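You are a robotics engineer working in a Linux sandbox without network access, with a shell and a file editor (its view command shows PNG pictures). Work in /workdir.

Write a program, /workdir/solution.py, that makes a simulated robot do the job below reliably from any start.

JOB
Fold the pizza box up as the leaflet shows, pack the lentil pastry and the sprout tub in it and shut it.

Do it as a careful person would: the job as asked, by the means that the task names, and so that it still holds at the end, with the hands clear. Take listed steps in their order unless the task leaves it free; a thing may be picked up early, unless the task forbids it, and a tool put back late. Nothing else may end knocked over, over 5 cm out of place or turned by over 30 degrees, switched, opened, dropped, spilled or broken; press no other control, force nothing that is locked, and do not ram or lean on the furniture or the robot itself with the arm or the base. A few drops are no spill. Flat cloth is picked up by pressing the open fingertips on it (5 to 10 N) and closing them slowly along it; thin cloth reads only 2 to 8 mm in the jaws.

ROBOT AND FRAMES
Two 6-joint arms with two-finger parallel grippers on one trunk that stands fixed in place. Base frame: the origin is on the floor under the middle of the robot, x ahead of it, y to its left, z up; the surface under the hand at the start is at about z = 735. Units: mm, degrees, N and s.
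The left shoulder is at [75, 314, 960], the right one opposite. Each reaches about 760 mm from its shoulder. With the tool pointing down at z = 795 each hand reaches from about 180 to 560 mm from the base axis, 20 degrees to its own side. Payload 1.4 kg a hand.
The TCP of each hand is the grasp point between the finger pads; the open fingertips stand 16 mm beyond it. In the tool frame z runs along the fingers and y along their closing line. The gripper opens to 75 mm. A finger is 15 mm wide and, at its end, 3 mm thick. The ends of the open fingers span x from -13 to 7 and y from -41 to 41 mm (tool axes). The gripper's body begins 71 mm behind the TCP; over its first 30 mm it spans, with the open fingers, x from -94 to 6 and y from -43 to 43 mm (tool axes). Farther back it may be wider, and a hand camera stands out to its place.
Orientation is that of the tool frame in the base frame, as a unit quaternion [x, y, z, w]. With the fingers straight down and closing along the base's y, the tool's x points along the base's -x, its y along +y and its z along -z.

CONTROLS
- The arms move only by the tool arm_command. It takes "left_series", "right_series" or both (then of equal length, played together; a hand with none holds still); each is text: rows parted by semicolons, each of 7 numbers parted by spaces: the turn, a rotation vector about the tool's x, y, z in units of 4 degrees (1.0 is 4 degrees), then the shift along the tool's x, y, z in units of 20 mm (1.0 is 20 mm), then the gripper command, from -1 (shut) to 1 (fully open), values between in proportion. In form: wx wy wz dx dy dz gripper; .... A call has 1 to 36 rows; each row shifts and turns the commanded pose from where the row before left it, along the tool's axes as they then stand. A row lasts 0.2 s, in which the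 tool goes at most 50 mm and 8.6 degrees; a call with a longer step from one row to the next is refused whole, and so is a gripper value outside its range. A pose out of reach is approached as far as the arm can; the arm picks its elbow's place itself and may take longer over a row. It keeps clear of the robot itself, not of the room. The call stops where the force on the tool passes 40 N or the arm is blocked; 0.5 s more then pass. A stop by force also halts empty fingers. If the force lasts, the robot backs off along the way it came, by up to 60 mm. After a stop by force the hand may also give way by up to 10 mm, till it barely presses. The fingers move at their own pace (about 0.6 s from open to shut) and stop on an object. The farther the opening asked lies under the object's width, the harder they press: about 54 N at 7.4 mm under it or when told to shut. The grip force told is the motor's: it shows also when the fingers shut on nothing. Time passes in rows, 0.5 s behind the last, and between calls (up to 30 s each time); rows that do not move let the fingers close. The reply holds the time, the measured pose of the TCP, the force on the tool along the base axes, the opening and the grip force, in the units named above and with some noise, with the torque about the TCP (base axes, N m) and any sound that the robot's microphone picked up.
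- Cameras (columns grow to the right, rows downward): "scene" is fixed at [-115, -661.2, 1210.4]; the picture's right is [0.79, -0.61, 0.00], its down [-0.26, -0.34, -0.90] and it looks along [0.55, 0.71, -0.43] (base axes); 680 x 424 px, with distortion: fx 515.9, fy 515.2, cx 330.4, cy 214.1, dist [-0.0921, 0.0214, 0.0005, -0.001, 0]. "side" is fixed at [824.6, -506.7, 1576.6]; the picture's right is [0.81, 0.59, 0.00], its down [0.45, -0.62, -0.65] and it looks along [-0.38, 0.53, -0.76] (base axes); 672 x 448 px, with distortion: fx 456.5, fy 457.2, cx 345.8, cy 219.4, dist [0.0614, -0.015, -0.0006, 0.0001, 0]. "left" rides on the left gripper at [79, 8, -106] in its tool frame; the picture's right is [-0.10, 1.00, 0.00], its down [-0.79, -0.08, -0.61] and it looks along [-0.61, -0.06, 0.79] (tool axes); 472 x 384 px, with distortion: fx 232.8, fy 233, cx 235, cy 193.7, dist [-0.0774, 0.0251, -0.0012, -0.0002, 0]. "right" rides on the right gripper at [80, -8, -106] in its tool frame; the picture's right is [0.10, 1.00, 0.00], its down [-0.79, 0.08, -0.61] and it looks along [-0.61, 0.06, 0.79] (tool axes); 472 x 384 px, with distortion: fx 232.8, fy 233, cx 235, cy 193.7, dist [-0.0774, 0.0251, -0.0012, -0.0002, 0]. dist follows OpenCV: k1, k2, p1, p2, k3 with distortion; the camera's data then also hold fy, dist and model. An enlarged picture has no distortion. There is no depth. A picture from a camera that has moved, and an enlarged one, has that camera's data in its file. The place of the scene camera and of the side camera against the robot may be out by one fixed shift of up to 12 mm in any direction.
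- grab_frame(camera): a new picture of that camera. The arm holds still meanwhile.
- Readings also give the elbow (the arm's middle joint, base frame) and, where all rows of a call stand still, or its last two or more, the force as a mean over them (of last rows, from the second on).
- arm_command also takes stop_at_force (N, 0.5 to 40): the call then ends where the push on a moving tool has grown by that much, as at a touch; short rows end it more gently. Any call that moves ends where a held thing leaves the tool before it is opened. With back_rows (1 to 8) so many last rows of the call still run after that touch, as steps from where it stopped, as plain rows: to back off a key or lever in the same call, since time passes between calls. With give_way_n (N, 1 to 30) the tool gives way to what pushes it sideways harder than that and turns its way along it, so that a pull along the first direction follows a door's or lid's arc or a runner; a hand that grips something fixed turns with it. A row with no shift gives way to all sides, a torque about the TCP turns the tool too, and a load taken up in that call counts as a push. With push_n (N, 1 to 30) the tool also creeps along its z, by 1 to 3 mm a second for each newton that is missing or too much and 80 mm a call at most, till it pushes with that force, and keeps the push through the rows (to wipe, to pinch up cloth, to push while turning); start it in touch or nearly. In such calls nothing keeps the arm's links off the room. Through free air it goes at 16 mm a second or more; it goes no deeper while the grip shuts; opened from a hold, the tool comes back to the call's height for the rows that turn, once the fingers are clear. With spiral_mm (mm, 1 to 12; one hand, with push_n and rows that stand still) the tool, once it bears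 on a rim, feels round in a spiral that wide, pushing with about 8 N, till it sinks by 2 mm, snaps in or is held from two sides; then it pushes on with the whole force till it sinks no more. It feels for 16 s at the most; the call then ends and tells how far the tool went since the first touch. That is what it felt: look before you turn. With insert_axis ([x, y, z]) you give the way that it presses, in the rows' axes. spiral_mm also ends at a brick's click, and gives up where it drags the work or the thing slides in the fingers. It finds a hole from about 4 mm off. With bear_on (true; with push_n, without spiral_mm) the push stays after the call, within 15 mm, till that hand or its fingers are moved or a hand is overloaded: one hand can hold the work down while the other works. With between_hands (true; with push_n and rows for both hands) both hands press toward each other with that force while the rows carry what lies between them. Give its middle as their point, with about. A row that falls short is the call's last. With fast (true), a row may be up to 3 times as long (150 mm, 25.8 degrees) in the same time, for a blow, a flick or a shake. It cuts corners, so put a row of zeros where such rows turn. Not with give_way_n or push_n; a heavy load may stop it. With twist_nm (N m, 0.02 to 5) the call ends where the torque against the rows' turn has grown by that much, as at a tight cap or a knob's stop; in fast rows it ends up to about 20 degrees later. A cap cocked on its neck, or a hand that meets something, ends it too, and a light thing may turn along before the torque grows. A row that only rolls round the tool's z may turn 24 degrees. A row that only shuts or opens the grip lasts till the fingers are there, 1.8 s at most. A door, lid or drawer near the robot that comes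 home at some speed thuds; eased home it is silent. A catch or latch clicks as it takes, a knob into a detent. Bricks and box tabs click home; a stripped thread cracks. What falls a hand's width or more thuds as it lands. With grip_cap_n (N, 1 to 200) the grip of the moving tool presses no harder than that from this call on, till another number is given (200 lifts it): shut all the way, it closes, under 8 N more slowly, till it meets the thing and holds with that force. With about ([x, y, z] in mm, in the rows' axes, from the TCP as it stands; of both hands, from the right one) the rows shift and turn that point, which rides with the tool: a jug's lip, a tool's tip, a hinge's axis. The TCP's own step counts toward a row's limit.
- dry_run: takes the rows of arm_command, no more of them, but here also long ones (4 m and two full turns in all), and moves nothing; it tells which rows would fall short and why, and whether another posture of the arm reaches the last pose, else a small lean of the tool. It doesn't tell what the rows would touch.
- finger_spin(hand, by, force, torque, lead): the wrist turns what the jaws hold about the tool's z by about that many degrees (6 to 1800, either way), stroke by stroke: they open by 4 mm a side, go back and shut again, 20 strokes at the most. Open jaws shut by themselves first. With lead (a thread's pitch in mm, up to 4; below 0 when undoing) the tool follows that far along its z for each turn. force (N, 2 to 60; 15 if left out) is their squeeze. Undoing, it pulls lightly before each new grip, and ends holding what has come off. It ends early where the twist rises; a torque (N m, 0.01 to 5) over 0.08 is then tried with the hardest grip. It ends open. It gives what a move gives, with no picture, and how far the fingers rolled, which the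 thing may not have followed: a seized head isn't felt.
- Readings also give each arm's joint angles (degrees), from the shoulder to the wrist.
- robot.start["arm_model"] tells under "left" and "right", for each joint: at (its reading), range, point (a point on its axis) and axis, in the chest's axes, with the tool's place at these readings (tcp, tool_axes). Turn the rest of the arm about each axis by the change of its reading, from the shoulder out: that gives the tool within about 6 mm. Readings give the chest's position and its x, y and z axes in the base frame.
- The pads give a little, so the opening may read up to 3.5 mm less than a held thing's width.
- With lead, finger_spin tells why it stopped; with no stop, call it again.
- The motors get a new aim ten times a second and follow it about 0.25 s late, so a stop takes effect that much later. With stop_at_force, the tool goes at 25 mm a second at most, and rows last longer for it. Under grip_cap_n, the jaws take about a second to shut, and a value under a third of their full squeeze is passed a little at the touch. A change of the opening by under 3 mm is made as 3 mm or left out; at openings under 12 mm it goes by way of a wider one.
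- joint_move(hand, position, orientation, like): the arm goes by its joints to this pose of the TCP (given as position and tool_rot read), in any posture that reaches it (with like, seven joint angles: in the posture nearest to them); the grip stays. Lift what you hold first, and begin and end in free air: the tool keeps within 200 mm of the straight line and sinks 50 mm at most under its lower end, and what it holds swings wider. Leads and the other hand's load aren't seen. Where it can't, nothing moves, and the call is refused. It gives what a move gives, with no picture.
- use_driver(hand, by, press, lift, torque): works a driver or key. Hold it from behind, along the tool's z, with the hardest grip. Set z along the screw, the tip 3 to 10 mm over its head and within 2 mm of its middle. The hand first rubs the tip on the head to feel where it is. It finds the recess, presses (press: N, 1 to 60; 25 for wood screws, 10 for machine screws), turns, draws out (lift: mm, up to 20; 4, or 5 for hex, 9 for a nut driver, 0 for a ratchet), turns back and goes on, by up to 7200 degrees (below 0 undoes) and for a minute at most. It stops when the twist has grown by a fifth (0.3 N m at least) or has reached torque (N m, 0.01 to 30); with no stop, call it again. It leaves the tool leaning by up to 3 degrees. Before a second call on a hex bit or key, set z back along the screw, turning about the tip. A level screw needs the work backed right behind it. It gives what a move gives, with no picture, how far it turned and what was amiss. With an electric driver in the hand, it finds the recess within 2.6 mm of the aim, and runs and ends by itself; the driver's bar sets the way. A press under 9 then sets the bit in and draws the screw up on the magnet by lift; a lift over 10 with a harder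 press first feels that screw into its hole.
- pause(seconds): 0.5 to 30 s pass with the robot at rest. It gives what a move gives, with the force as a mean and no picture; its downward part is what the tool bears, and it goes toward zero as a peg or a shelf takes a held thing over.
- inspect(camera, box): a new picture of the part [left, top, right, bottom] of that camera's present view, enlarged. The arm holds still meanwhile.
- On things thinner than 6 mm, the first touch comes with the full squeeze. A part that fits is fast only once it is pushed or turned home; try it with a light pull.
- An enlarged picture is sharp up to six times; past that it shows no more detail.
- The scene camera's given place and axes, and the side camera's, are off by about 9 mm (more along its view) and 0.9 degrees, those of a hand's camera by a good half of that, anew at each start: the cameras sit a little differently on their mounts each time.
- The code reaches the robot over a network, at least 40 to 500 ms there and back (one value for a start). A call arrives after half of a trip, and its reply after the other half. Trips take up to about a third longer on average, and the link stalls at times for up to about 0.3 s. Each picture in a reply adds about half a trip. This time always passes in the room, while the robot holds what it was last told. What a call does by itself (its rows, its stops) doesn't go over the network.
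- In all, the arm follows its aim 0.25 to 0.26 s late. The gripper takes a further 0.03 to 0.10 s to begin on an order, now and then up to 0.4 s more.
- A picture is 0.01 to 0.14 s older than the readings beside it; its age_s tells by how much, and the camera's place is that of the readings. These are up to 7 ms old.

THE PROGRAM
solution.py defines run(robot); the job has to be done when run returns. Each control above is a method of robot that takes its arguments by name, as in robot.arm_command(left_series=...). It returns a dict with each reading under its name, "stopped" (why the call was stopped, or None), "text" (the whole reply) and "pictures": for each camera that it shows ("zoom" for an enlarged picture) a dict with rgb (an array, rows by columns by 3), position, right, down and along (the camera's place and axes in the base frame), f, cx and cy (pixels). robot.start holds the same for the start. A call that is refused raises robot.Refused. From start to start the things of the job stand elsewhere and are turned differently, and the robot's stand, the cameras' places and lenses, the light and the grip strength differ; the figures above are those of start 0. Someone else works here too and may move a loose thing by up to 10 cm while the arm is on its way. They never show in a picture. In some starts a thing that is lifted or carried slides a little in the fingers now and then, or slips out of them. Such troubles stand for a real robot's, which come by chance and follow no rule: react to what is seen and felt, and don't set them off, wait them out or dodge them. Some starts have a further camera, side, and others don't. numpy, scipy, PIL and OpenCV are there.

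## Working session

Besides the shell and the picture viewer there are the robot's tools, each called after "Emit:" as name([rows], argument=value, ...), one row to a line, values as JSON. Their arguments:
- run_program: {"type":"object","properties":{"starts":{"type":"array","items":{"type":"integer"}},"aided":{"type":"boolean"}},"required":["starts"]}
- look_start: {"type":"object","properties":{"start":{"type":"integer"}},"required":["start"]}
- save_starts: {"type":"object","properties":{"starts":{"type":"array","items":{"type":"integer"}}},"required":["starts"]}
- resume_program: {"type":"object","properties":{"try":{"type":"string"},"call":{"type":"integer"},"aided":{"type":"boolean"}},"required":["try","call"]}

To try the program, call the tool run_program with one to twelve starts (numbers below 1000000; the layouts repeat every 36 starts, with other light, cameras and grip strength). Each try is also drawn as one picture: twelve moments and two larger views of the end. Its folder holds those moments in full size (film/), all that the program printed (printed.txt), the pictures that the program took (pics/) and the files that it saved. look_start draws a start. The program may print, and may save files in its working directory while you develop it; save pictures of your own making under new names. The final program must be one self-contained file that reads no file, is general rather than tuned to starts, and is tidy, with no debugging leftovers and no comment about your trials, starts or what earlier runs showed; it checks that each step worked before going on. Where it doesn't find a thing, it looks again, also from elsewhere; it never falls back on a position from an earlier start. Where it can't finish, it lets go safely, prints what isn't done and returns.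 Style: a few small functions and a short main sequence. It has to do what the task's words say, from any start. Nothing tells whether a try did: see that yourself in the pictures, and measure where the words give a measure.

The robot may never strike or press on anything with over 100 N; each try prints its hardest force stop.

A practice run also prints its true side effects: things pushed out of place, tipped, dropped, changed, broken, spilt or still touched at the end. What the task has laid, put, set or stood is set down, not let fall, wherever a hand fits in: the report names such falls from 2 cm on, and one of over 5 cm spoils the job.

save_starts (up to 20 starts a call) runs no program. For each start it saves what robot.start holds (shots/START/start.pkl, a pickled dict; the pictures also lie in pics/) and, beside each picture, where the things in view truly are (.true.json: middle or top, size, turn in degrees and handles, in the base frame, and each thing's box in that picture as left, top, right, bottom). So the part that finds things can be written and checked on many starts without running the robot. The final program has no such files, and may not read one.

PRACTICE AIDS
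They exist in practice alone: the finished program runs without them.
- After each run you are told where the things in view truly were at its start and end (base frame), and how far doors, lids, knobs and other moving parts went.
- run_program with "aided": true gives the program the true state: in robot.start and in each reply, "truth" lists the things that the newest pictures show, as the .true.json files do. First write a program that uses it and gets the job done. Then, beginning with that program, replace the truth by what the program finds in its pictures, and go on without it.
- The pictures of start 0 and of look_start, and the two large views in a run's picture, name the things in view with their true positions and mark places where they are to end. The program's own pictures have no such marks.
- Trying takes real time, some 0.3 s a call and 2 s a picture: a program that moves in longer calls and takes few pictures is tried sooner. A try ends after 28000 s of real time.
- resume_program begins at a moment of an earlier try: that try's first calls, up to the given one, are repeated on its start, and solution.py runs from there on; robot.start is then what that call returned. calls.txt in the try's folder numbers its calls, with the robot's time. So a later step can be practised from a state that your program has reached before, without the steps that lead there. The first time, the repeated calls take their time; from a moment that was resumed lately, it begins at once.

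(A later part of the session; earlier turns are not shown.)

```bash
cd /workdir && cat src/a_geo.py src/b_kin.py src/c_belief.py src/d_vision.py
```

```text
import copy
from collections import namedtuple
from contextlib import suppress
from itertools import product

import cv2
import numpy as np
from scipy import ndimage
from scipy.spatial.transform import Rotation

X, Y, Z = np.eye(3)
DOWN = np.diag([-1.0, 1, -1])
TABLE = 735.0
HANDS = ("left", "right")
OTHER = {"left": "right", "right": "left"}


# ---------------------------------------------------------------- geometry

def unit(v):
    v = np.asarray(v, float)
    return v / np.linalg.norm(v, axis=-1, keepdims=True)


def way_of(degrees):
    return np.array([np.cos(np.radians(degrees)), np.sin(np.radians(degrees))])


def heading_of(v):
    return np.degrees(np.arctan2(v[1], v[0]))


def from_rotvec(degrees):
    return cv2.Rodrigues(np.radians(degrees))[0]


def turn(axis, degrees):
    return from_rotvec(unit(axis) * degrees)


def rotvec(R):
    return np.degrees(Rotation.from_matrix(R).as_rotvec())


def pose(R=np.eye(3), p=(0, 0, 0)):
    T = np.eye(4)
    T[:3, :3], T[:3, 3] = R, p
    return T


def on_table(x, y, yaw):
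    return pose(turn(Z, yaw), (x, y, TABLE))


def inv(T):
    return pose(T[:3, :3].T, -T[:3, :3].T @ T[:3, 3])


def apply(T, points):
    return np.asarray(points, float) @ T[:3, :3].T + T[:3, 3]


def about(point, R):
    return pose(R, point - R @ np.asarray(point, float))


# ---------------------------------------------------------------- the blank
# Box frame: origin under the middle of the base, x to the far side wall, y to the front wall.

CARD = 2.8
SIDE_X, END_Y, EAR_Y, WALL = 86.5, 91.5, 88.3, 48.2
WING_X, WING, LID, FLAP = 82.0, 40.0, 173.0, 39.8
NEAR, FAR = -1, 1
SIDE = {NEAR: "near", FAR: "far"}
FRONT, BACK = 1, -1
END = {FRONT: "front", BACK: "back"}


def blank_panels():
    """name -> parent, a point on its crease, the way it extends from there, its flat outline."""
    def both(half):
        return half + [(-x, y) for x, y in half[::-1]]

    top, lid = END_Y + WALL, -END_Y - WALL
    panels = {
        "base": (None, (0, 0), Y, both([(SIDE_X, -END_Y), (SIDE_X, END_Y)])),
        "front": ("base", (0, END_Y), Y, both([(87.7, END_Y), (87.7, top)])),
        "top": ("front", (0, top), Y, both([(84.3, top), (84.3, 146.4)])),
        "inner": ("top", (0, 146.4), Y, both([(84.3, 146.4), (81.5, 191.7), (66, 191.7), (63.5, 194.3),
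                                              (33, 194.3), (30.5, 191.7)])),
        "back": ("base", (0, -END_Y), -Y, both([(87.3, -END_Y), (87.3, lid)])),
        "lid": ("back", (0, lid), -Y, both([(83.3, lid), (83.3, lid - LID)])),
        "flap": ("lid", (0, lid - LID), -Y, both([(77, lid - LID), (65.5, lid - LID - FLAP)])),
    }
    for s, side in SIDE.items():
        def mirrored(outline):
            return [(s * x, y) for x, y in outline]

        edge = SIDE_X + WALL
        panels[side] = ("base", (s * SIDE_X, 0), s * X,
                        mirrored([(SIDE_X, -EAR_Y), (edge, -EAR_Y), (edge, EAR_Y), (SIDE_X, EAR_Y)]))
        for e, tip in ((FRONT, 147.2), (BACK, 142.7)):
            outline = [(132.7, EAR_Y), (132.7, tip - 20), (122.5, tip), (90.2, tip), (90.2, EAR_Y)]
            panels[f"{side} {END[e]} ear"] = (side, (0, e * EAR_Y), e * Y, mirrored([(x, e * y) for x, y in outline]))
        panels[f"{side} wing"] = ("lid", (s * WING_X, 0), s * X, mirrored([
            (WING_X, -305.5), (122.2, -290.7), (122.2, -189.6), (114.5, -174), (106.5, -161.5), (98.5, -153),
            (89.5, -147.3), (WING_X, -146)]))
    return panels


PANELS = blank_panels()
CREASES = [name for name in PANELS if name != "base"]
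HINGES = {name: (np.array([*PANELS[name][1], CARD / 2]), np.cross(PANELS[name][2], Z)) for name in CREASES}


def panel_poses(angles):
    """Where each panel's flat outline goes, in the box frame, when the creases stand at these angles."""
    poses = {"base": np.eye(4)}
    for name, (point, axis) in HINGES.items():
        poses[name] = poses[PANELS[name][0]] @ about(point, from_rotvec(axis * angles[name]))
    return poses


# ---------------------------------------------------------------- the arms' geometry

LIMITS = np.array([[-148, 173], [-88, 118], [2, 175], [-88, 88], [2, 178], [-118, 118]], float)
UPPER_ARM, FOREARM, WRIST, TCP = 264.0, np.array([-60.0, 0, 245]), 74.0, np.array([44.0, 0, 166.3])
STIFFNESS = np.array([3500, 6200, 6200, 400, 280, 150])  # N mm per degree
OPEN = 75.0
MOUNT = {"left": pose(turn(Z, 95.6) @ turn(X, -37.74), (79.5, 7.8, -107.4)),
         "right": pose(turn(Z, 84.4) @ turn(X, -37.74), (79.5, -7.8, -105.8))}


def arm_base(hand):
    sign = 1 if hand == "right" else -1
    return sign, np.array([60.0, -300 * sign, 960])


def arm_frames(hand, q):
    """The frames of the six joints and of the tool."""
    sign, base = arm_base(hand)
    links = [pose(turn(Z, sign * q[0]), base), pose(turn(Y, q[1]), 20 * X), pose(turn(Y, q[2]), UPPER_ARM * Z),
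             pose(turn(Y, q[3]), FOREARM), pose(turn(X, sign * (q[4] - 90)), WRIST * Z),
             pose(turn(Z, sign * q[5])), pose(p=TCP)]
    for i in range(1, len(links)):
        links[i] = links[i - 1] @ links[i]
    return links


def arm_joints(hand, tool):
    """The joint angles for a tool pose, and the room (degrees) left to their limits: below 0 is out of reach."""
    sign, base = arm_base(hand)
    wrist = apply(tool, -TCP) - base
    heading = heading_of(wrist)
    R = turn(Z, -heading) @ tool[:3, :3]
    pitch, lean, roll = np.arctan2(R[0, 2], R[2, 2]), -np.arcsin(np.clip(R[1, 2], -1, 1)), np.arctan2(R[1, 0], R[1, 1])
    out, up = np.hypot(*wrist[:2]) - 20 - WRIST * np.sin(pitch), wrist[2] - WRIST * np.cos(pitch)
    fore = np.linalg.norm(FOREARM)
    cosine = (out ** 2 + up ** 2 - UPPER_ARM ** 2 - fore ** 2) / (2 * UPPER_ARM * fore)
    bend = np.arccos(np.clip(cosine, -1, 1))
    shoulder = np.arctan2(out, up) - np.arctan2(fore * np.sin(bend), UPPER_ARM + fore * np.cos(bend))
    elbow = bend + np.arctan2(-FOREARM[0], FOREARM[2])
    q = np.degrees([0, shoulder, elbow, pitch % (2 * np.pi) - shoulder - elbow, sign * lean, sign * roll])
    q += [sign * heading, 0, 0, 0, 90, 0]
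    stretch = (0.97 - cosine) * 100
    return q, min((q - LIMITS[:, 0]).min(), (LIMITS[:, 1] - q).min(), stretch)


def tool_pose(reply, hand):
    return pose(Rotation.from_quat(reply[hand + "_tool_rot"]).as_matrix(), reply[hand + "_position"])


def bearing(hand, T, point, force):
    """The pose to tell the soft arm so that it stands at T and pushes with this force at that point of the tool."""
    q = arm_joints(hand, T)[0]
    levers = [apply(arm_frames(hand, q + d * 0.01)[-1], point) - apply(T, point) for d in np.eye(6)]
    return arm_frames(hand, q + np.degrees(np.dot(levers, force) / 0.01) / STIFFNESS)[-1]


# ---------------------------------------------------------------- what is known, and how well

# How far off, in mm and degrees: the scene camera, a hand from one move to the next, and a hand where it waits.
SCENE, SLACK, PARK = (np.repeat(spread, 3) for spread in ((9, 0.8), (1, 0.3), (4, 0.6)))


def nudge(x):
    return pose(from_rotvec(x[3:]), x[:3])


class Belief:
    """A Kalman filter over the box, its creases, the arms' reading errors and the cameras' mounts."""

    def __init__(self):
        spreads = {"box": [200, 200, 30], "creases": [0.05] * len(CREASES), "scene": SCENE}
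        for hand in HANDS:
            spreads[hand + " joints"] = [1.2, 1.5, 2, 3, 2, 3]
            spreads[hand + " base"] = [10, 8, 8]
            spreads[hand + " slack"] = SLACK
            spreads[hand + " mount"] = [5, 4, 5, 0.5, 0.5, 0.5]
        spreads.update({hand + " park": PARK for hand in HANDS})
        ends = np.cumsum([len(s) for s in spreads.values()])
        self.at = {name: np.arange(end - len(s), end) for (name, s), end in zip(spreads.items(), ends)}
        self.at.update({name: self.at["creases"][i:i + 1] for i, name in enumerate(CREASES)})
        self.loose = set()  # the creases that have been worked and are not held by anything
        self.x = np.zeros(ends[-1])
        self.x[self.at["box"]] = 450, -130, 0  # the middle of what the arms reach
        self.P = np.diag(np.concatenate(list(spreads.values())) ** 2.0)

    def __getitem__(self, name):
        return self.x[self.at[name]]

    def expect(self, name, value, spread):
        """Forget what was known of this part and take it to be `value`, give or take `spread`."""
        i = self.at[name]
        self.x[i] = value
        self.P[i, :] = self.P[:, i] = 0
        self.P[i, i] = np.square(spread)

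    def loosen(self, name, spread):
        i = self.at[name]
        self.P[i, i] += np.square(spread)

    def shift(self, name, value, spread):
        """This part has moved to about `value`."""
        self.x[self.at[name]] = value
        self.loosen(name, spread)

    def forget_slack(self):
        for hand in HANDS:
            self.expect(hand + " slack", 0, SLACK)

    def box(self):
        return on_table(*self["box"])

    def angle(self, crease):
        return self[crease][0]

    def angles(self):
        return dict(zip(CREASES, self["creases"]))

    def loose_angles(self):
        return {name: self.angle(name) for name in CREASES if name in self.loose}

    def corners(self):
        """The corners of all panels in the base frame."""
        poses = panel_poses(self.angles())
        return np.concatenate([apply(self.box() @ poses[name], np.pad(panel[3], ((0, 0), (0, 1))))
                               for name, panel in PANELS.items()])

    def tool(self, hand, read):
        """Where the tool truly is when it reads like this."""
        q = arm_joints(hand, read)[0]
        T = arm_frames(hand, q + self[hand + " joints"])[-1]
        slack = self[hand + " slack"]
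        return pose(from_rotvec(slack[3:]) @ T[:3, :3], T[:3, 3] + self[hand + " base"] + slack[:3])

    def reading(self, hand, tool):
        """What the tool has to read to be truly at this pose, and the room to the joints' limits there."""
        slack = self[hand + " slack"]
        T = pose(from_rotvec(-slack[3:]) @ tool[:3, :3], tool[:3, 3] - self[hand + " base"] - slack[:3])
        q, room = arm_joints(hand, T)
        read = arm_frames(hand, q - self[hand + " joints"])[-1]
        return read, min(room, arm_joints(hand, read)[1])

    def camera(self, view):
        if view.name not in HANDS:
            return view.pose @ nudge(self[view.name])
        at = self.tool(view.name, view.pose @ inv(MOUNT[view.name])) @ self.mount(view.name)
        return at @ nudge(self[view.name + " park"]) if view.parked else at

    def mount(self, hand):
        return MOUNT[hand] @ nudge(self[hand + " mount"])

    def slopes(self, f, names):
        """The slopes of f() along the named parts of the state."""
        here = f()
        J = np.zeros((len(here), len(self.x)))
        for i in np.concatenate([self.at[name] for name in names]):
            self.x[i] += 0.01
            J[:, i] = (f() - here) / 0.01
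            self.x[i] -= 0.01
        return J

    def correct(self, f, names, measured, noise):
        """Take in a measurement of f(), which depends on the named parts of the state."""
        x0 = self.x.copy()
        for _ in range(4):
            J = self.slopes(f, names)
            K = self.P @ J.T @ np.linalg.inv(J @ self.P @ J.T + np.eye(len(J)) * noise ** 2)
            self.x = x0 + K @ (measured - f() + J @ (self.x - x0))
        P = self.P - K @ J @ self.P
        self.P = (P + P.T) / 2


# ---------------------------------------------------------------- pictures

class View:
    """One picture with its camera's data."""

    def __init__(self, name, picture, parked=False):
        self.name, self.parked = name, parked
        errors = ["slack", "park"] if parked else ["slack", "joints", "base", "mount"]
        self.parts = ["box"] + ([f"{name} {error}" for error in errors] if name in HANDS else [name])
        self.rgb = cv2.GaussianBlur(picture["rgb"].astype(np.float32), (0, 0), 0.7)
        self.size = np.array(self.rgb.shape[1::-1])
        axes = np.column_stack([picture[k] for k in ("right", "down", "along")])
        self.pose = pose(Rotation.from_matrix(axes).as_matrix(), picture["position"])
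        self.focal = np.array([picture["f"], picture.get("fy", picture["f"])])
        self.centre = np.array([picture["cx"], picture["cy"]])
        self.dist = np.array(picture.get("dist", np.zeros(5)), float)

    def pixels(self, points):
        """Where points, given in the camera's frame, fall in the picture."""
        n = points[..., :2] / np.maximum(points[..., 2:], 1e-3)
        x, y = n[..., :1], n[..., 1:]
        r2 = np.minimum(x * x + y * y, 3.0)
        k1, k2, p1, p2, k3 = self.dist
        skew = np.concatenate([2 * p1 * x * y + p2 * (r2 + 2 * x * x), p1 * (r2 + 2 * y * y) + 2 * p2 * x * y], -1)
        return (n * (1 + k1 * r2 + k2 * r2 ** 2 + k3 * r2 ** 3) + skew) * self.focal + self.centre

    def shows(self, points, border=3):
        uv = self.pixels(points)
        return (points[..., 2] > 15) & (uv >= border).all(-1) & (uv < self.size - border).all(-1)

    def colours(self, uv):
        if not uv.size:
            return np.zeros((*uv.shape[:-1], 3))
        return cv2.remap(self.rgb, uv.astype(np.float32), None, cv2.INTER_LINEAR, borderMode=cv2.BORDER_REPLICATE)


def outline_samples(step=6.0):
    """Points along the outlines of all panels: panel, place, outward way, and whether the card is cut there."""
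    outlines = [np.float32(panel[3]) for panel in PANELS.values()]
    found = []
    for k, outline in enumerate(outlines):
        for a, b in zip(outline, np.roll(outline, -1, 0)):
            out = np.sign(cv2.contourArea(outline, True)) * unit(b - a)[::-1] * (1, -1)
            count = int(np.linalg.norm(b - a) / step)
            for p in (a + (b - a) * (i + 0.5) / count for i in range(count)):
                cut = all(cv2.pointPolygonTest(other, tuple(p + out), False) < 0 for other in outlines)
                found.append((k, *p, CARD / 2, *out, 0, cut))
    found = np.array(found)
    return found[:, 0].astype(int), found[:, 1:4], found[:, 4:7], found[:, 7] > 0


def half_planes(outline):
    """Rows (a, b, c) with a x + b y + c >= 0 all over the inside of a flat outline."""
    hull = np.pad(cv2.convexHull(np.float32(outline))[:, 0], ((0, 0), (0, 1)), constant_values=1)
    return np.resize(np.cross(hull, np.roll(hull, -1, 0)), (10, 3))


def lineage(name):
    return [] if name == "base" else [name] + lineage(PANELS[name][0])


EDGE_PANEL, EDGE_POINT, EDGE_OUT, EDGE_CUT = outline_samples()
BOUNDS = np.array([half_planes(panel[3]) for panel in PANELS.values()])
CARRIED = {crease: np.array([crease in lineage(name) for name in PANELS])[EDGE_PANEL] for crease in CREASES}
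WOOD = 0.35  # how blue the table looks beside level card


def shade(way):
    """How bright a face that looks this way is beside a level one."""
    return np.interp(way[..., 2], (-1, 0, 1), (0.1, 0.6, 1))


def dot(a, b):
    return (a * b).sum(-1)


def card_hits(poses, eye, points):
    """For each panel and each ray from the eye through a point: how many mm beyond that point they meet."""
    start = np.einsum("kji,kj->ki", poses[:, :3, :3], eye - poses[:, :3, 3])[:, None]
    rays = (points - eye) @ poses[:, :3, :3]
    share = (CARD / 2 - start[..., 2]) / (rays[..., 2] + 1e-9)
    met = start + share[..., None] * rays
    met[..., 2] = 1
    inside = (met @ BOUNDS.transpose(0, 2, 1) >= 0).all(-1) & (share > 0)
    return np.where(inside, (share - 1) * np.linalg.norm(points - eye, axis=1), np.inf)


class Edges:
    """The edges of the card that a picture should show, each as a step up or down in the blue."""

    def __init__(self, view, seen, angles, chosen=None):
        self.view, self.poses = view, panel_poses(angles)
        i = np.arange(len(EDGE_PANEL)) if chosen is None else np.flatnonzero(chosen)
        poses, eye = np.array(list(self.poses.values())), inv(seen)[:3, 3]
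        facing = np.sign(dot(eye - poses[:, :3, 3], poses[:, :3, 2]) - CARD / 2)
        normals, own = poses[:, :3, 2] * facing[:, None], EDGE_PANEL[i]
        out, middle = (np.einsum("nij,nj->ni", poses[own, :3, :3], v[i]) for v in (EDGE_OUT, EDGE_POINT))
        middle += poses[own, :3, 3]
        sight = unit(eye - middle)
        aside = unit(out * dot(sight, normals[own])[:, None] - normals[own] * dot(sight, out)[:, None])
        cut_face = EDGE_CUT[i] & (dot(sight, out) > 0.3)
        bare = EDGE_CUT[i] | (dot(sight, out) > 0)
        points = middle + np.where(bare[:, None], normals[own], aside) * CARD / 2
        hits = card_hits(poses, eye, points + aside * 1.5)
        hits[own, np.arange(len(i))] = np.inf
        behind = np.where(np.isinf(hits.min(0)), WOOD, shade(normals)[hits.argmin(0)])
        step = np.where(cut_face, 1, np.log(shade(normals)[own] / behind))
        fold = (facing[own] < 0) & (hits.min(0) > -6) & (~bare | (step < 0))
        keep = (np.where(EDGE_CUT[i], hits.min(0) > 0, fold) & (np.abs(step) > 0.25) & (dot(sight, normals[own]) > 0.08)
                & view.shows(apply(seen, points)))
        self.index, self.points, self.aside, self.sign = i[keep], points[keep], aside[keep], np.sign(step[keep])
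        self.uv = view.pixels(apply(seen, self.points))
        self.across = view.pixels(apply(seen, self.points + self.aside)) - self.uv

    def steps(self, reach):
        """Offsets in mm across the edges, and how strongly the picture steps there; NaN at the black gripper."""
        offsets = np.arange(-reach - 6, reach + 6.1, 0.5)
        colour = self.view.colours(self.uv[:, None] + self.across[:, None] * offsets[:, None])
        before, after = colour[:, 10:-14, 2], colour[:, 14:-10, 2]
        steps = self.sign[:, None] * (before - after) / (np.maximum(before, after) + 20)
        black = ndimage.minimum_filter1d(colour.max(-1) < 40, 11)
        steps[ndimage.maximum_filter1d(black, 1 if self.view.parked else 21)[:, 12:-12]] = np.nan
        return offsets[12:-12], steps
```

```bash
cd /workdir && cat src/e_fit.py src/f_rig.py src/g_look.py
```

```text
# ---------------------------------------------------------------- fitting the box to pictures

FINGERTIPS = np.array([[5.7, -40.0, 16.5], [5.7, 40.0, 16.5]])
CLEAR_STEP = 0.12
FAR_FIT = 16, 12, 8, 5, 3, 2, 2  # how far, in mm, each round of a fit looks for the edges


def seen_by(belief, view):
    """The box's pose in the camera's frame."""
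    return inv(belief.camera(view)) @ belief.box()


def edge_slopes(belief, view):
    """The edges that a picture should show, and how many mm they move sideways along each part of the state."""
    seen = seen_by(belief, view)
    edges = Edges(view, seen, belief.angles())

    def moved():
        D = inv(seen) @ seen_by(belief, view)
        return np.r_[D[:3, 3], np.radians(rotvec(D[:3, :3]))]

    J = np.c_[edges.aside, np.cross(edges.points, edges.aside)] @ belief.slopes(moved, view.parts)
    for name, (point, axis) in HINGES.items():
        swing = np.cross(edges.poses[name][:3, :3] @ axis, edges.points - apply(edges.poses[name], point))
        J[:, belief.at[name][0]] = np.radians(dot(swing, edges.aside)) * CARRIED[name][edges.index]
    return edges, J


def edge_misses(belief, view, reach):
    """How many mm the picture's edges lie beside the believed ones, and the slopes of those."""
    edges, J = edge_slopes(belief, view)
    offsets, steps = edges.steps(reach)
    steps = np.nan_to_num(steps)
    k = np.clip(np.argmax(steps * np.exp(-0.5 * (offsets / reach) ** 2), 1), 1, len(offsets) - 2)
    a, b, c = (steps[np.arange(len(k)), k + d] for d in (-1, 0, 1))
    miss = offsets[k] + 0.5 * np.clip(0.5 * (a - c) / np.minimum(a - 2 * b + c, -1e-6), -1, 1)
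    return miss[b > CLEAR_STEP], J[b > CLEAR_STEP]


def clarity(steps):
    return np.clip(steps / CLEAR_STEP - 0.5, 0, 1)


def likely_slide(belief, views):
    """The small move of the box over the table that puts most of its edges on those of the pictures."""
    moves = np.array(list(product(range(-24, 25, 2), range(-24, 25, 2), range(-8, 9))))
    scores = -np.abs(moves) @ (0.5, 0.5, 1.5)
    for view in views:
        edges, J = edge_slopes(belief, view)
        found = ndimage.maximum_filter1d(clarity(np.nan_to_num(edges.steps(40)[1])), 9)
        columns = np.clip(np.int32(moves @ J[:, belief.at["box"]].T * 2 + 80.5), 0, 160)
        scores += found[np.arange(len(J)), columns].sum(1)
    return moves[scores.argmax()]


def fit(belief, views, reaches, jolt=0):
    """Correct the belief so that the card's edges lie on those of the pictures, beginning `jolt` away from it."""
    x0, P0 = belief.x, belief.P
    belief.x = x0 + jolt
    for reach in reaches:
        miss, J = map(np.concatenate, zip(*(edge_misses(belief, view, reach) for view in views)))
        step = belief.x - x0
        miss += J @ step
        for k in range(8):
            scale = max(0.8, reach * 0.8 * 0.85 ** k)
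            weight = 1 / (1 + ((miss - J @ step) / scale) ** 2) ** 2 / max(1.5, reach) ** 2
            P = np.linalg.solve(np.eye(len(x0)) + P0 @ (J.T * weight) @ J, P0)
            step = P @ J.T @ (weight * miss)
        belief.x, belief.P = x0 + step, (P + P.T) / 2


def judge(belief, views):
    """A function that tells of each edge that the pictures should show, from 0 to 1, how clearly it is there."""
    seen = [seen_by(belief, view) for view in views]

    def agreement(angles, chosen=None):
        found = []
        for view, T in zip(views, seen):
            offsets, steps = Edges(view, T, angles, chosen).steps(4)
            found.append((clarity(steps) * (1 - np.abs(offsets) / 5)).max(1))
        found = np.concatenate(found)
        return found[~np.isnan(found)]

    return agreement


def likeness(belief, views):
    """The share of the believed edges that the pictures bear out."""
    found = judge(belief, views)(belief.angles())
    return found.sum() / (len(found) + 5)


def best_fit(belief, views, reaches, tries):
    """Fit from several beginnings, till one agrees well with the pictures, and keep the best."""
    x0, P0, fits = belief.x, belief.P, []
    jolts = np.random.default_rng(0).multivariate_normal(0 * x0, P0, tries - 1, check_valid="ignore")
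    for jolt in [0, *jolts]:
        belief.x, belief.P = x0, P0
        fit(belief, views, reaches, jolt)
        fits.append((likeness(belief, views), belief.x, belief.P))
        if fits[-1][0] > 0.8:
            break
    share, belief.x, belief.P = max(fits, key=lambda found: found[0])
    return share


def carried_by(creases):
    return np.any([CARRIED[name] for name in creases] + [EDGE_PANEL < 0], 0)


def search_creases(belief, views, before):
    """The angles that suit the pictures best, of the creases that were worked since they stood as `before`."""
    agreement, likely = judge(belief, views), belief.angles()

    def best(angles, choices):
        chosen = carried_by(choices[0])
        return {**angles, **max(choices, key=lambda choice: (agreement({**angles, **choice}, chosen) - 0.5).sum()
                                - max(abs(angle - likely[name]) for name, angle in choice.items()) / 3)}

    angles = likely
    if len(before) > 1:
        angles = best(likely, [{name: angle + share * (likely[name] - angle) for name, angle in before.items()}
                               for share in np.linspace(0, 1.1, 23)])
    for name in [name for name in CREASES if name in before] * min(2, len(before)):
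        trials = np.arange(-30 if "ear" in name else -4, 96 if name in ("back", "lid", "front") else 110, 2)
        angles = best(angles, [{name: angle} for angle in [angles[name], *trials]])
    return list(angles.values())


def follow(belief, views, before):
    """Find where the box has slid and how its creases stand now; returns how well the pictures then agree."""
    belief.shift("box", belief["box"] + likely_slide(belief, views), [4, 4, 1.5])
    placed = copy.deepcopy(belief)
    fit(placed, views, (4, 3, 2))
    placed.shift("creases", belief["creases"], 0)
    angles = search_creases(placed, views, before)
    for each in (belief, placed):
        each.shift("creases", angles, 0)
    fit(belief, views, (5, 4, 3, 2, 2), placed.x - belief.x)
    return likeness(belief, views)


def refit(belief, views, expected):
    """Bring the belief up to date with these pictures; returns how well they then agree with it."""
    before = {name: belief.angle(name) for name in expected}
    belief.loose.update(expected)
    for name in belief.loose:
        belief.shift(name, expected.get(name, belief.angle(name)), 4 if name in expected else 2)
    best = copy.deepcopy(belief)
    share = follow(best, views, before)
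    for view in views:
        if share < 0.6:
            moved = copy.deepcopy(belief)
            moved.loosen("box", [100, 100, 15])
            locate(moved, view, 144, np.arange(-20, 21, 4))
            share, best = max((share + 0.001, best), (follow(moved, views, before), moved), key=lambda pair: pair[0])
    belief.x, belief.P = best.x, best.P
    belief.forget_slack()
    return share


def probes(belief, view):
    """Points in the box frame that should show white card, with 1, or the table round it, with -1."""
    eye, poses = inv(seen_by(belief, view))[:3, 3], np.array(list(panel_poses(belief.angles()).values()))
    grid = np.stack(np.meshgrid(np.arange(-400.0, 400, 16), np.arange(-600.0, 500, 16), [0]), -1)[:, :, 0]
    hits = card_hits(poses, eye, grid.reshape(-1, 3))
    up = (poses[:, 2, 2] * np.sign(dot(eye - poses[:, :3, 3], poses[:, :3, 2])))[hits.argmin(0)].reshape(grid.shape[:2])
    beyond = hits.min(0).reshape(up.shape)
    card = np.isfinite(beyond)
    rim = ndimage.binary_dilation(card, iterations=2) & ~ndimage.binary_erosion(card, iterations=2) & (~card | (up > -0.3))
    return (grid + unit(grid - eye) * np.where(card, beyond, 0)[..., None])[rim], np.where(card, 1, -1)[rim]


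def locate(belief, view, radius, yaws):
    """Search the table for the card, and correct the belief by where the picture has it."""
    points, signs = probes(belief, view)
    to_camera, steps = inv(belief.camera(view)), np.arange(-radius, radius + 1, 12)
    places = belief["box"] + np.array(list(product(steps, steps, yaws)))

    def paleness(places):
        spots = np.array([apply(to_camera @ on_table(*place), points) for place in places])
        colour = view.colours(view.pixels(spots))
        return np.where(view.shows(spots) & (colour.max(-1) > 40), colour[..., 2] / (colour[..., 0] + 10), np.nan)

    wood, card = np.nanpercentile(np.append(paleness(places[::37]), WOOD), (15, 90))
    scores = [np.nansum(signs * np.clip((paleness(some) - wood) / (card - wood + 0.01) - 0.5, -0.3, 0.3), 1)
              for some in np.array_split(places, len(places) // 500 + 1)]
    best = to_camera @ on_table(*places[np.concatenate(scores).argmax()])
    marks = np.array(list(product((-90, 90), (-140, 90), [0])))

    def bearings(seen):
        return unit(apply(seen, marks)).ravel()

    belief.correct(lambda: bearings(seen_by(belief, view)), view.parts, bearings(best),
                   12 / np.linalg.norm(best[:3, 3]))


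def align(belief, view, radius):
    """Fit one picture whose camera is little known; where that fails, search this far round and fit again."""
    searched = copy.deepcopy(belief)
    share = best_fit(belief, [view], FAR_FIT, 3)
    if share < 0.8:
        locate(searched, view, radius, np.arange(-9, 10, 3))
        if best_fit(searched, [view], FAR_FIT, 20) > share:
            belief.x, belief.P = searched.x, searched.P
    share = likeness(belief, [view])
    belief.forget_slack()
    return share


def fingertip(view, near, half):
    """The top of the dark finger that stands near this pixel, or None."""
    corner = np.maximum(np.round(near).astype(int) - half, 0)
    patch = view.rgb[corner[1]:corner[1] + 2 * half, corner[0]:corner[0] + 2 * half].mean(-1)
    dark, light = np.percentile(patch, 5), np.median(patch[:half // 2])
    blobs = cv2.connectedComponents(np.uint8(patch < (dark + light) / 2))[1]
    finger = np.bincount(blobs[-1], minlength=2)[1:].argmax() + 1
    rows, columns = np.nonzero(blobs == finger)
    if light < dark + 35 or len(rows) < 20 or rows.min() == 0:
        return None
    return corner + (columns[rows < rows.min() + half / 12].mean(), rows.min() - 0.5)


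def find_mount(belief, hand, views):
    """Learn how the hand's camera sits from where these pictures show the open fingertips."""
    def expected():
        return views[0].pixels(apply(inv(belief.mount(hand)), FINGERTIPS)).ravel()

    found = [[fingertip(view, near, 60) for view in views] for near in expected().reshape(2, 2)]
    found = [[tip for tip in tips if tip is not None] for tips in found]
    if not all(found):
        return False
    tips = [sorted(tips, key=lambda tip: tip[1])[len(tips) // 2] for tips in found]
    belief.correct(expected, [hand + " mount"], np.ravel(tips), 1.0)
    return True


# ---------------------------------------------------------------- moving

TIP = np.array([0, 0, 16.0])
HAND_CORNERS = np.array([(0, -41, 16), (0, 41, 16), (-94, 43, -71), (-94, -43, -71), (6, 43, -71), (6, -43, -71),
                         (100, 0, -106), (-44, 0, -166), (-94, 0, -130)])
TRUNK_X, TRUNK_Z = 190, 915


class Trouble(Exception):
    """The job can't go on."""


def between(A, B, share):
    w = rotvec(B[:3, :3] @ A[:3, :3].T)
    return pose(from_rotvec(w * share) @ A[:3, :3], A[:3, 3] + (B[:3, 3] - A[:3, 3]) * share)


def gap(A, B):
    """How far apart two poses are: mm, degrees."""
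    return np.linalg.norm(B[:3, 3] - A[:3, 3]), np.linalg.norm(rotvec(A[:3, :3].T @ B[:3, :3]))


def shifted(T, by):
    return pose(p=by) @ T


def tip_height(T, opening):
    """How far the lowest corner of the fingertips is above the table."""
    return apply(T, [(x, y * (opening / 2 + 3), TIP[2]) for x in (-6, 6) for y in (-1, 1)])[:, 2].min() - TABLE


def leaning(hand, yaw, out, aside=0):
    """Fingers down, then turned, and leant so that they point away from the robot and toward the other arm."""
    return turn(X, arm_base(hand)[0] * aside) @ turn(Y, -out) @ turn(Z, yaw) @ DOWN


def tip_at(R, point):
    return pose(R, point - R @ TIP)


def looking(hand, eye, target):
    """The tool pose that has the hand's camera at the eye, with the target in the free part of its picture."""
    along = unit(target - eye)
    y = unit(np.cross(X, along))
    R = np.column_stack([np.cross(y, along), y, along]) @ turn(Y, 17)
    return pose(R, eye - R @ MOUNT[hand][:3, 3])


def in_steps(start, path, step):
    """The poses of a path, no more than `step` mm and 7 degrees apart."""
    steps = []
    for A, B in zip([start] + path, path):
        mm, degrees = gap(A, B)
        count = max(1, int(np.ceil(max(mm / step, degrees / 7))))
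        steps += [between(A, B, (i + 1) / count) for i in range(count)]
    return steps


class Rig:
    """The robot, with its newest readings and the poses that its hands were last told."""

    def __init__(self, robot):
        self.robot, self.now, self.belief = robot, robot.start, Belief()
        self.aim = {hand: tool_pose(self.now, hand) for hand in HANDS}
        self.opening = {hand: min(OPEN, self.now[hand + "_opening"]) for hand in HANDS}
        self.lenses = {name: View(name, robot.start["pictures"][name]) for name in ("scene", "right", "left")}
        self.busy = set()  # the hands that are at work on something
        self.top = TABLE  # how high the card may stand
        self.clicks = 0  # how many were heard
        self.edge = None  # how far ahead the table begins

    def tool(self, hand):
        """The hand's true pose in the base frame."""
        return self.belief.tool(hand, tool_pose(self.now, hand))

    def told(self, hand):
        return self.belief.tool(hand, self.aim[hand])

    def force(self, hand):
        return np.array(self.now[hand + "_force"])

    def width(self, hand):
        return self.now[hand + "_opening"]

    def room(self, hand, poses):
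        """How freely the arm reaches all of these poses: below 0 it doesn't."""
        corners = np.concatenate([apply(T, HAND_CORNERS) for T in poses])
        trunk = np.maximum(corners[:, 0] - TRUNK_X, corners[:, 2] - TRUNK_Z).min()
        return min(trunk, *(self.belief.reading(hand, T)[1] for T in poses))

    def row(self, hand, T, opening):
        """The row that leads to this true pose; the hand's aim goes along."""
        read = self.belief.reading(hand, T)[0]
        D, self.aim[hand], self.opening[hand] = inv(self.aim[hand]) @ read, read, np.clip(opening, 0, OPEN)
        numbers = *rotvec(D[:3, :3]) / 4, *D[:3, 3] / 20, 2 * self.opening[hand] / OPEN - 1
        return " ".join(f"{v:.5f}" for v in numbers)

    def play(self, tracks, step=30, **options):
        """Lead one or both hands through lists of (true pose, opening), till the end or till they are stopped."""
        steps = {}
        for hand, track in tracks.items():
            before = [self.told(hand)] + [T for T, _ in track]
            steps[hand] = [(U, opening) for A, (B, opening) in zip(before, track) for U in in_steps(A, [B], step)]
        count = max(map(len, steps.values()))
        for first in range(0, count, 36):
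            series = {hand + "_series": ";".join(self.row(hand, *track[min(i, len(track) - 1)])
                                                 for i in range(first, min(first + 36, count)))
                      for hand, track in steps.items()}
            self.now = self.robot.arm_command(**series, **options)
            self.clicks += self.now["text"].count("click")
            if self.now["stopped"]:
                self.aim.update({hand: tool_pose(self.now, hand) for hand in tracks})
                if "force" in self.now["stopped"] and "stop_at_force" not in options:
                    raise Trouble(f"the {' or the '.join(tracks)} hand met too much resistance")
                break

    def move(self, hand, path, opening=None, **options):
        opening = self.opening[hand] if opening is None else opening
        self.play({hand: [(T, opening) for T in path]}, **options)

    def lead(self, hand, track, chunk):
        """Follow a track under load: after every few poses, aim past it by as much as the hand fell short."""
        past = np.zeros(3)
        for first in range(0, len(track), chunk):
            part = track[first:first + chunk]
            self.play({hand: [(shifted(T, past), opening) for T, opening in part]}, step=10)
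            past = np.clip(past + 0.8 * (part[-1][0] - self.tool(hand))[:3, 3], -20, 20)

    def go(self, hand, path, opening=None, step=30):
        """Move through free air and make sure that the hand arrives."""
        for _ in range(4):
            self.move(hand, path, opening, step=step)
            mm, degrees = gap(self.tool(hand), path[-1])
            if mm < 2.2 and degrees < 1.2:
                return
            path, self.aim[hand] = path[-1:], tool_pose(self.now, hand)
        if mm > 6:
            raise Trouble(f"the {hand} hand did not get where it has to go")

    def raised(self, hand, T, height):
        """This pose, lifted till both fingertips are at the height, and drawn in as far as the arm needs."""
        T = shifted(T, Z * max(0, height - tip_height(T, OPEN)))
        tip = apply(T, TIP)
        axis = np.cross(unit((tip - arm_base(hand)[1]) * (1, 1, 0)), Z)
        leant = [about(tip, turn(axis, degrees)) @ T for degrees in sorted(range(-30, 61, 3), key=abs)]
        return next((U for U in leant if self.room(hand, [U]) > 6), T)

    def travel(self, hand, path, opening):
        """Rise, swing over by the joints to above the path's first pose, and go down along the path."""
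        height = max(110, self.top - TABLE + 45)
        self.move(hand, [self.raised(hand, self.told(hand), height)])
        above = self.raised(hand, path[0], height)
        a, b = (arm_joints(hand, T)[0] for T in (self.told(hand), above))
        count = int(np.abs(b - a).max() / 6) + 1
        swing = [arm_frames(hand, a + (b - a) * i / count)[-1] for i in range(1, count + 1)]
        swing = [shifted(T, Z * max(0, TABLE + height - 10 - apply(T, HAND_CORNERS)[:, 2].min())) for T in swing]
        self.go(hand, swing + [above, path[0]], opening, step=40)
        if path[1:]:
            self.go(hand, path[1:], step=10)

    def park(self, hand):
        """Wait in front of the shoulder, with the hand's camera on the box."""
        corners = self.belief.corners()
        eye = 290, {"left": 280, "right": -390}[hand], max(TABLE + 330, self.top + 190)
        T = self.raised(hand, looking(hand, np.array(eye), (corners.min(0) + corners.max(0)) / 2), 0)
        if hand not in self.busy and gap(self.told(hand), T)[0] > 20:
            self.travel(hand, [T], OPEN)

    def let_go(self, hand):
        """Open the fingers a little and draw the hand back from its work."""
        for _ in range(2):
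            if hand in self.busy:
                T, opening = self.tool(hand), self.opening[hand]
                if opening < self.width(hand) - 1:
                    opening = self.width(hand) + 20
                with suppress(Trouble):
                    self.move(hand, [shifted(T, unit(Z - T[:3, 2]) * mm) for mm in (1, 2, 4, 15, 60)], opening,
                              grip_cap_n=200)
                    self.busy.remove(hand)

    def picture(self, camera, box=None, parked=False):
        if box is None:
            return View(camera, self.robot.grab_frame(camera=camera)["pictures"][camera], parked)
        return View(camera, self.robot.inspect(camera=camera, box=[int(v) for v in box])["pictures"]["zoom"], parked)

    def close_up(self, camera, points):
        """An enlarged picture of the part of a parked camera's view where these points lie."""
        lens = self.lenses[camera]
        at = self.tool(camera) @ self.belief.mount(camera) if camera in HANDS else self.belief.camera(lens)
        uv = lens.pixels(apply(inv(at), points))
        low = np.clip(uv.min(0) - 20, 0, lens.size - 60)
        return self.picture(camera, (*low, *np.clip(uv.max(0) + 20, low + 60, lens.size)), True)


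# ---------------------------------------------------------------- looking

MAP = np.stack(np.meshgrid(np.arange(140.0, 760, 2), np.arange(-300.0, 560, 2), [TABLE], indexing="ij"), -1)[:, :, 0]


def look(rig, corners):
    """Enlarged pictures of these points from every camera that is not at work."""
    rig.top = corners[:, 2].max()
    for hand in HANDS:
        rig.park(hand)
    return [rig.close_up(camera, corners) for camera in rig.lenses if camera not in rig.busy]


def survey(rig, expected=None):
    """See how the box stands; `expected` names the creases that were worked and their likely angles."""
    expected = expected or {}
    after = copy.deepcopy(rig.belief)
    for name, angle in expected.items():
        after.expect(name, angle, 0)
    corners = np.r_[rig.belief.corners(), after.corners()]
    if refit(rig.belief, look(rig, corners), expected) < 0.5:
        around = np.concatenate([corners + (x, y, 0) for x in (-80, 80) for y in (-80, 80)])
        if refit(rig.belief, look(rig, around), rig.belief.loose_angles()) < 0.35:
            raise Trouble("the box is not to be made out in the pictures")
    rig.top = rig.belief.corners()[:, 2].max()


def find_box(rig):
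    """Search the table for the flat blank, with one camera after the other."""
    for camera in rig.lenses:
        if camera in HANDS:
            rig.park(camera)
        view, belief = rig.picture(camera), Belief()
        locate(belief, view, 180, np.arange(-33, 34, 3))
        belief.expect("box", belief["box"], [40, 40, 5])
        if best_fit(belief, [view], FAR_FIT, 6) > 0.6:
            rig.belief = Belief()
            rig.belief.expect("box", belief["box"], [40, 40, 5])
            return
    raise Trouble("the blank is not to be seen")


def calibrate_hand(rig, hand):
    """Learn how the hand and its camera truly sit, from pictures of the blank in three postures."""
    rig.park(OTHER[hand])
    sign, shoulder = arm_base(hand)
    tips, views = [], []
    for x, y, z, yaw, out, aside in ((-30, 40, 140, 27, 0, 0), (-20, 40, 90, -17, 16, 16), (-30, 30, 110, 73, -11, 16)):
        spot = apply(rig.belief.box(), (x, -sign * y, z))
        spot[:2] -= unit((spot - shoulder)[:2]) * max(0, np.hypot(*(spot - shoulder)[:2]) - 500)
        rig.go(hand, [rig.raised(hand, tip_at(leaning(hand, sign * yaw, out, aside), spot), 0)], OPEN)
        tips.append(rig.picture(hand, (125, 90, 345, 255)))
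        views.append(rig.picture(hand))
    if not find_mount(rig.belief, hand, tips):
        raise Trouble(f"the {hand} camera does not show the fingertips")
    return [align(rig.belief, view, 72) for view in views]


def calibrate(rig):
    """Bring both hands and all cameras into agreement about where the blank lies."""
    shares = [share for hand in HANDS for share in calibrate_hand(rig, hand)]
    for view in look(rig, rig.belief.corners()):
        rig.belief.expect(view.parts[-1], 0, PARK if view.name in HANDS else SCENE)
        shares.append(align(rig.belief, view, 36))
    if min(shares) < 0.45:
        raise Trouble("the cameras do not agree on where the blank lies")


def look_at(rig, x, y):
    """Hold the left hand's camera high over the table, aimed at this spot."""
    eye = np.array([min(x - 110, 330), (y + 280) / 2, max(TABLE + 370, rig.top + 190)])
    rig.travel("left", [rig.raised("left", looking("left", eye, (x, y, TABLE)), 0)], OPEN)


def from_above(rig, height):
    """What the left hand's camera shows, laid on a map this high over the table: red, green and blue, or NaN."""
    view = rig.picture("left")
    spots = apply(inv(rig.belief.camera(view)), MAP + Z * height)
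    colours = view.colours(view.pixels(spots))
    return np.where(view.shows(spots) & (colours.max(-1) > 35), colours.transpose(2, 0, 1) + 12, np.nan)


def table_edge(rig):
    """How far ahead of the robot the table's wood begins, to the left of the blank."""
    look_at(rig, 370, 250)
    red, _, blue = from_above(rig, 0)[:, :, np.abs(MAP[0, :, 1] - 280) < 100]
    orange = np.log(red / blue)
    wood = np.nansum(np.sign(orange - np.nanmedian(orange[MAP[:, 0, 0] > 370]) + 0.12), 1)
    return MAP[np.cumsum(wood).argmin(), 0, 0]
```

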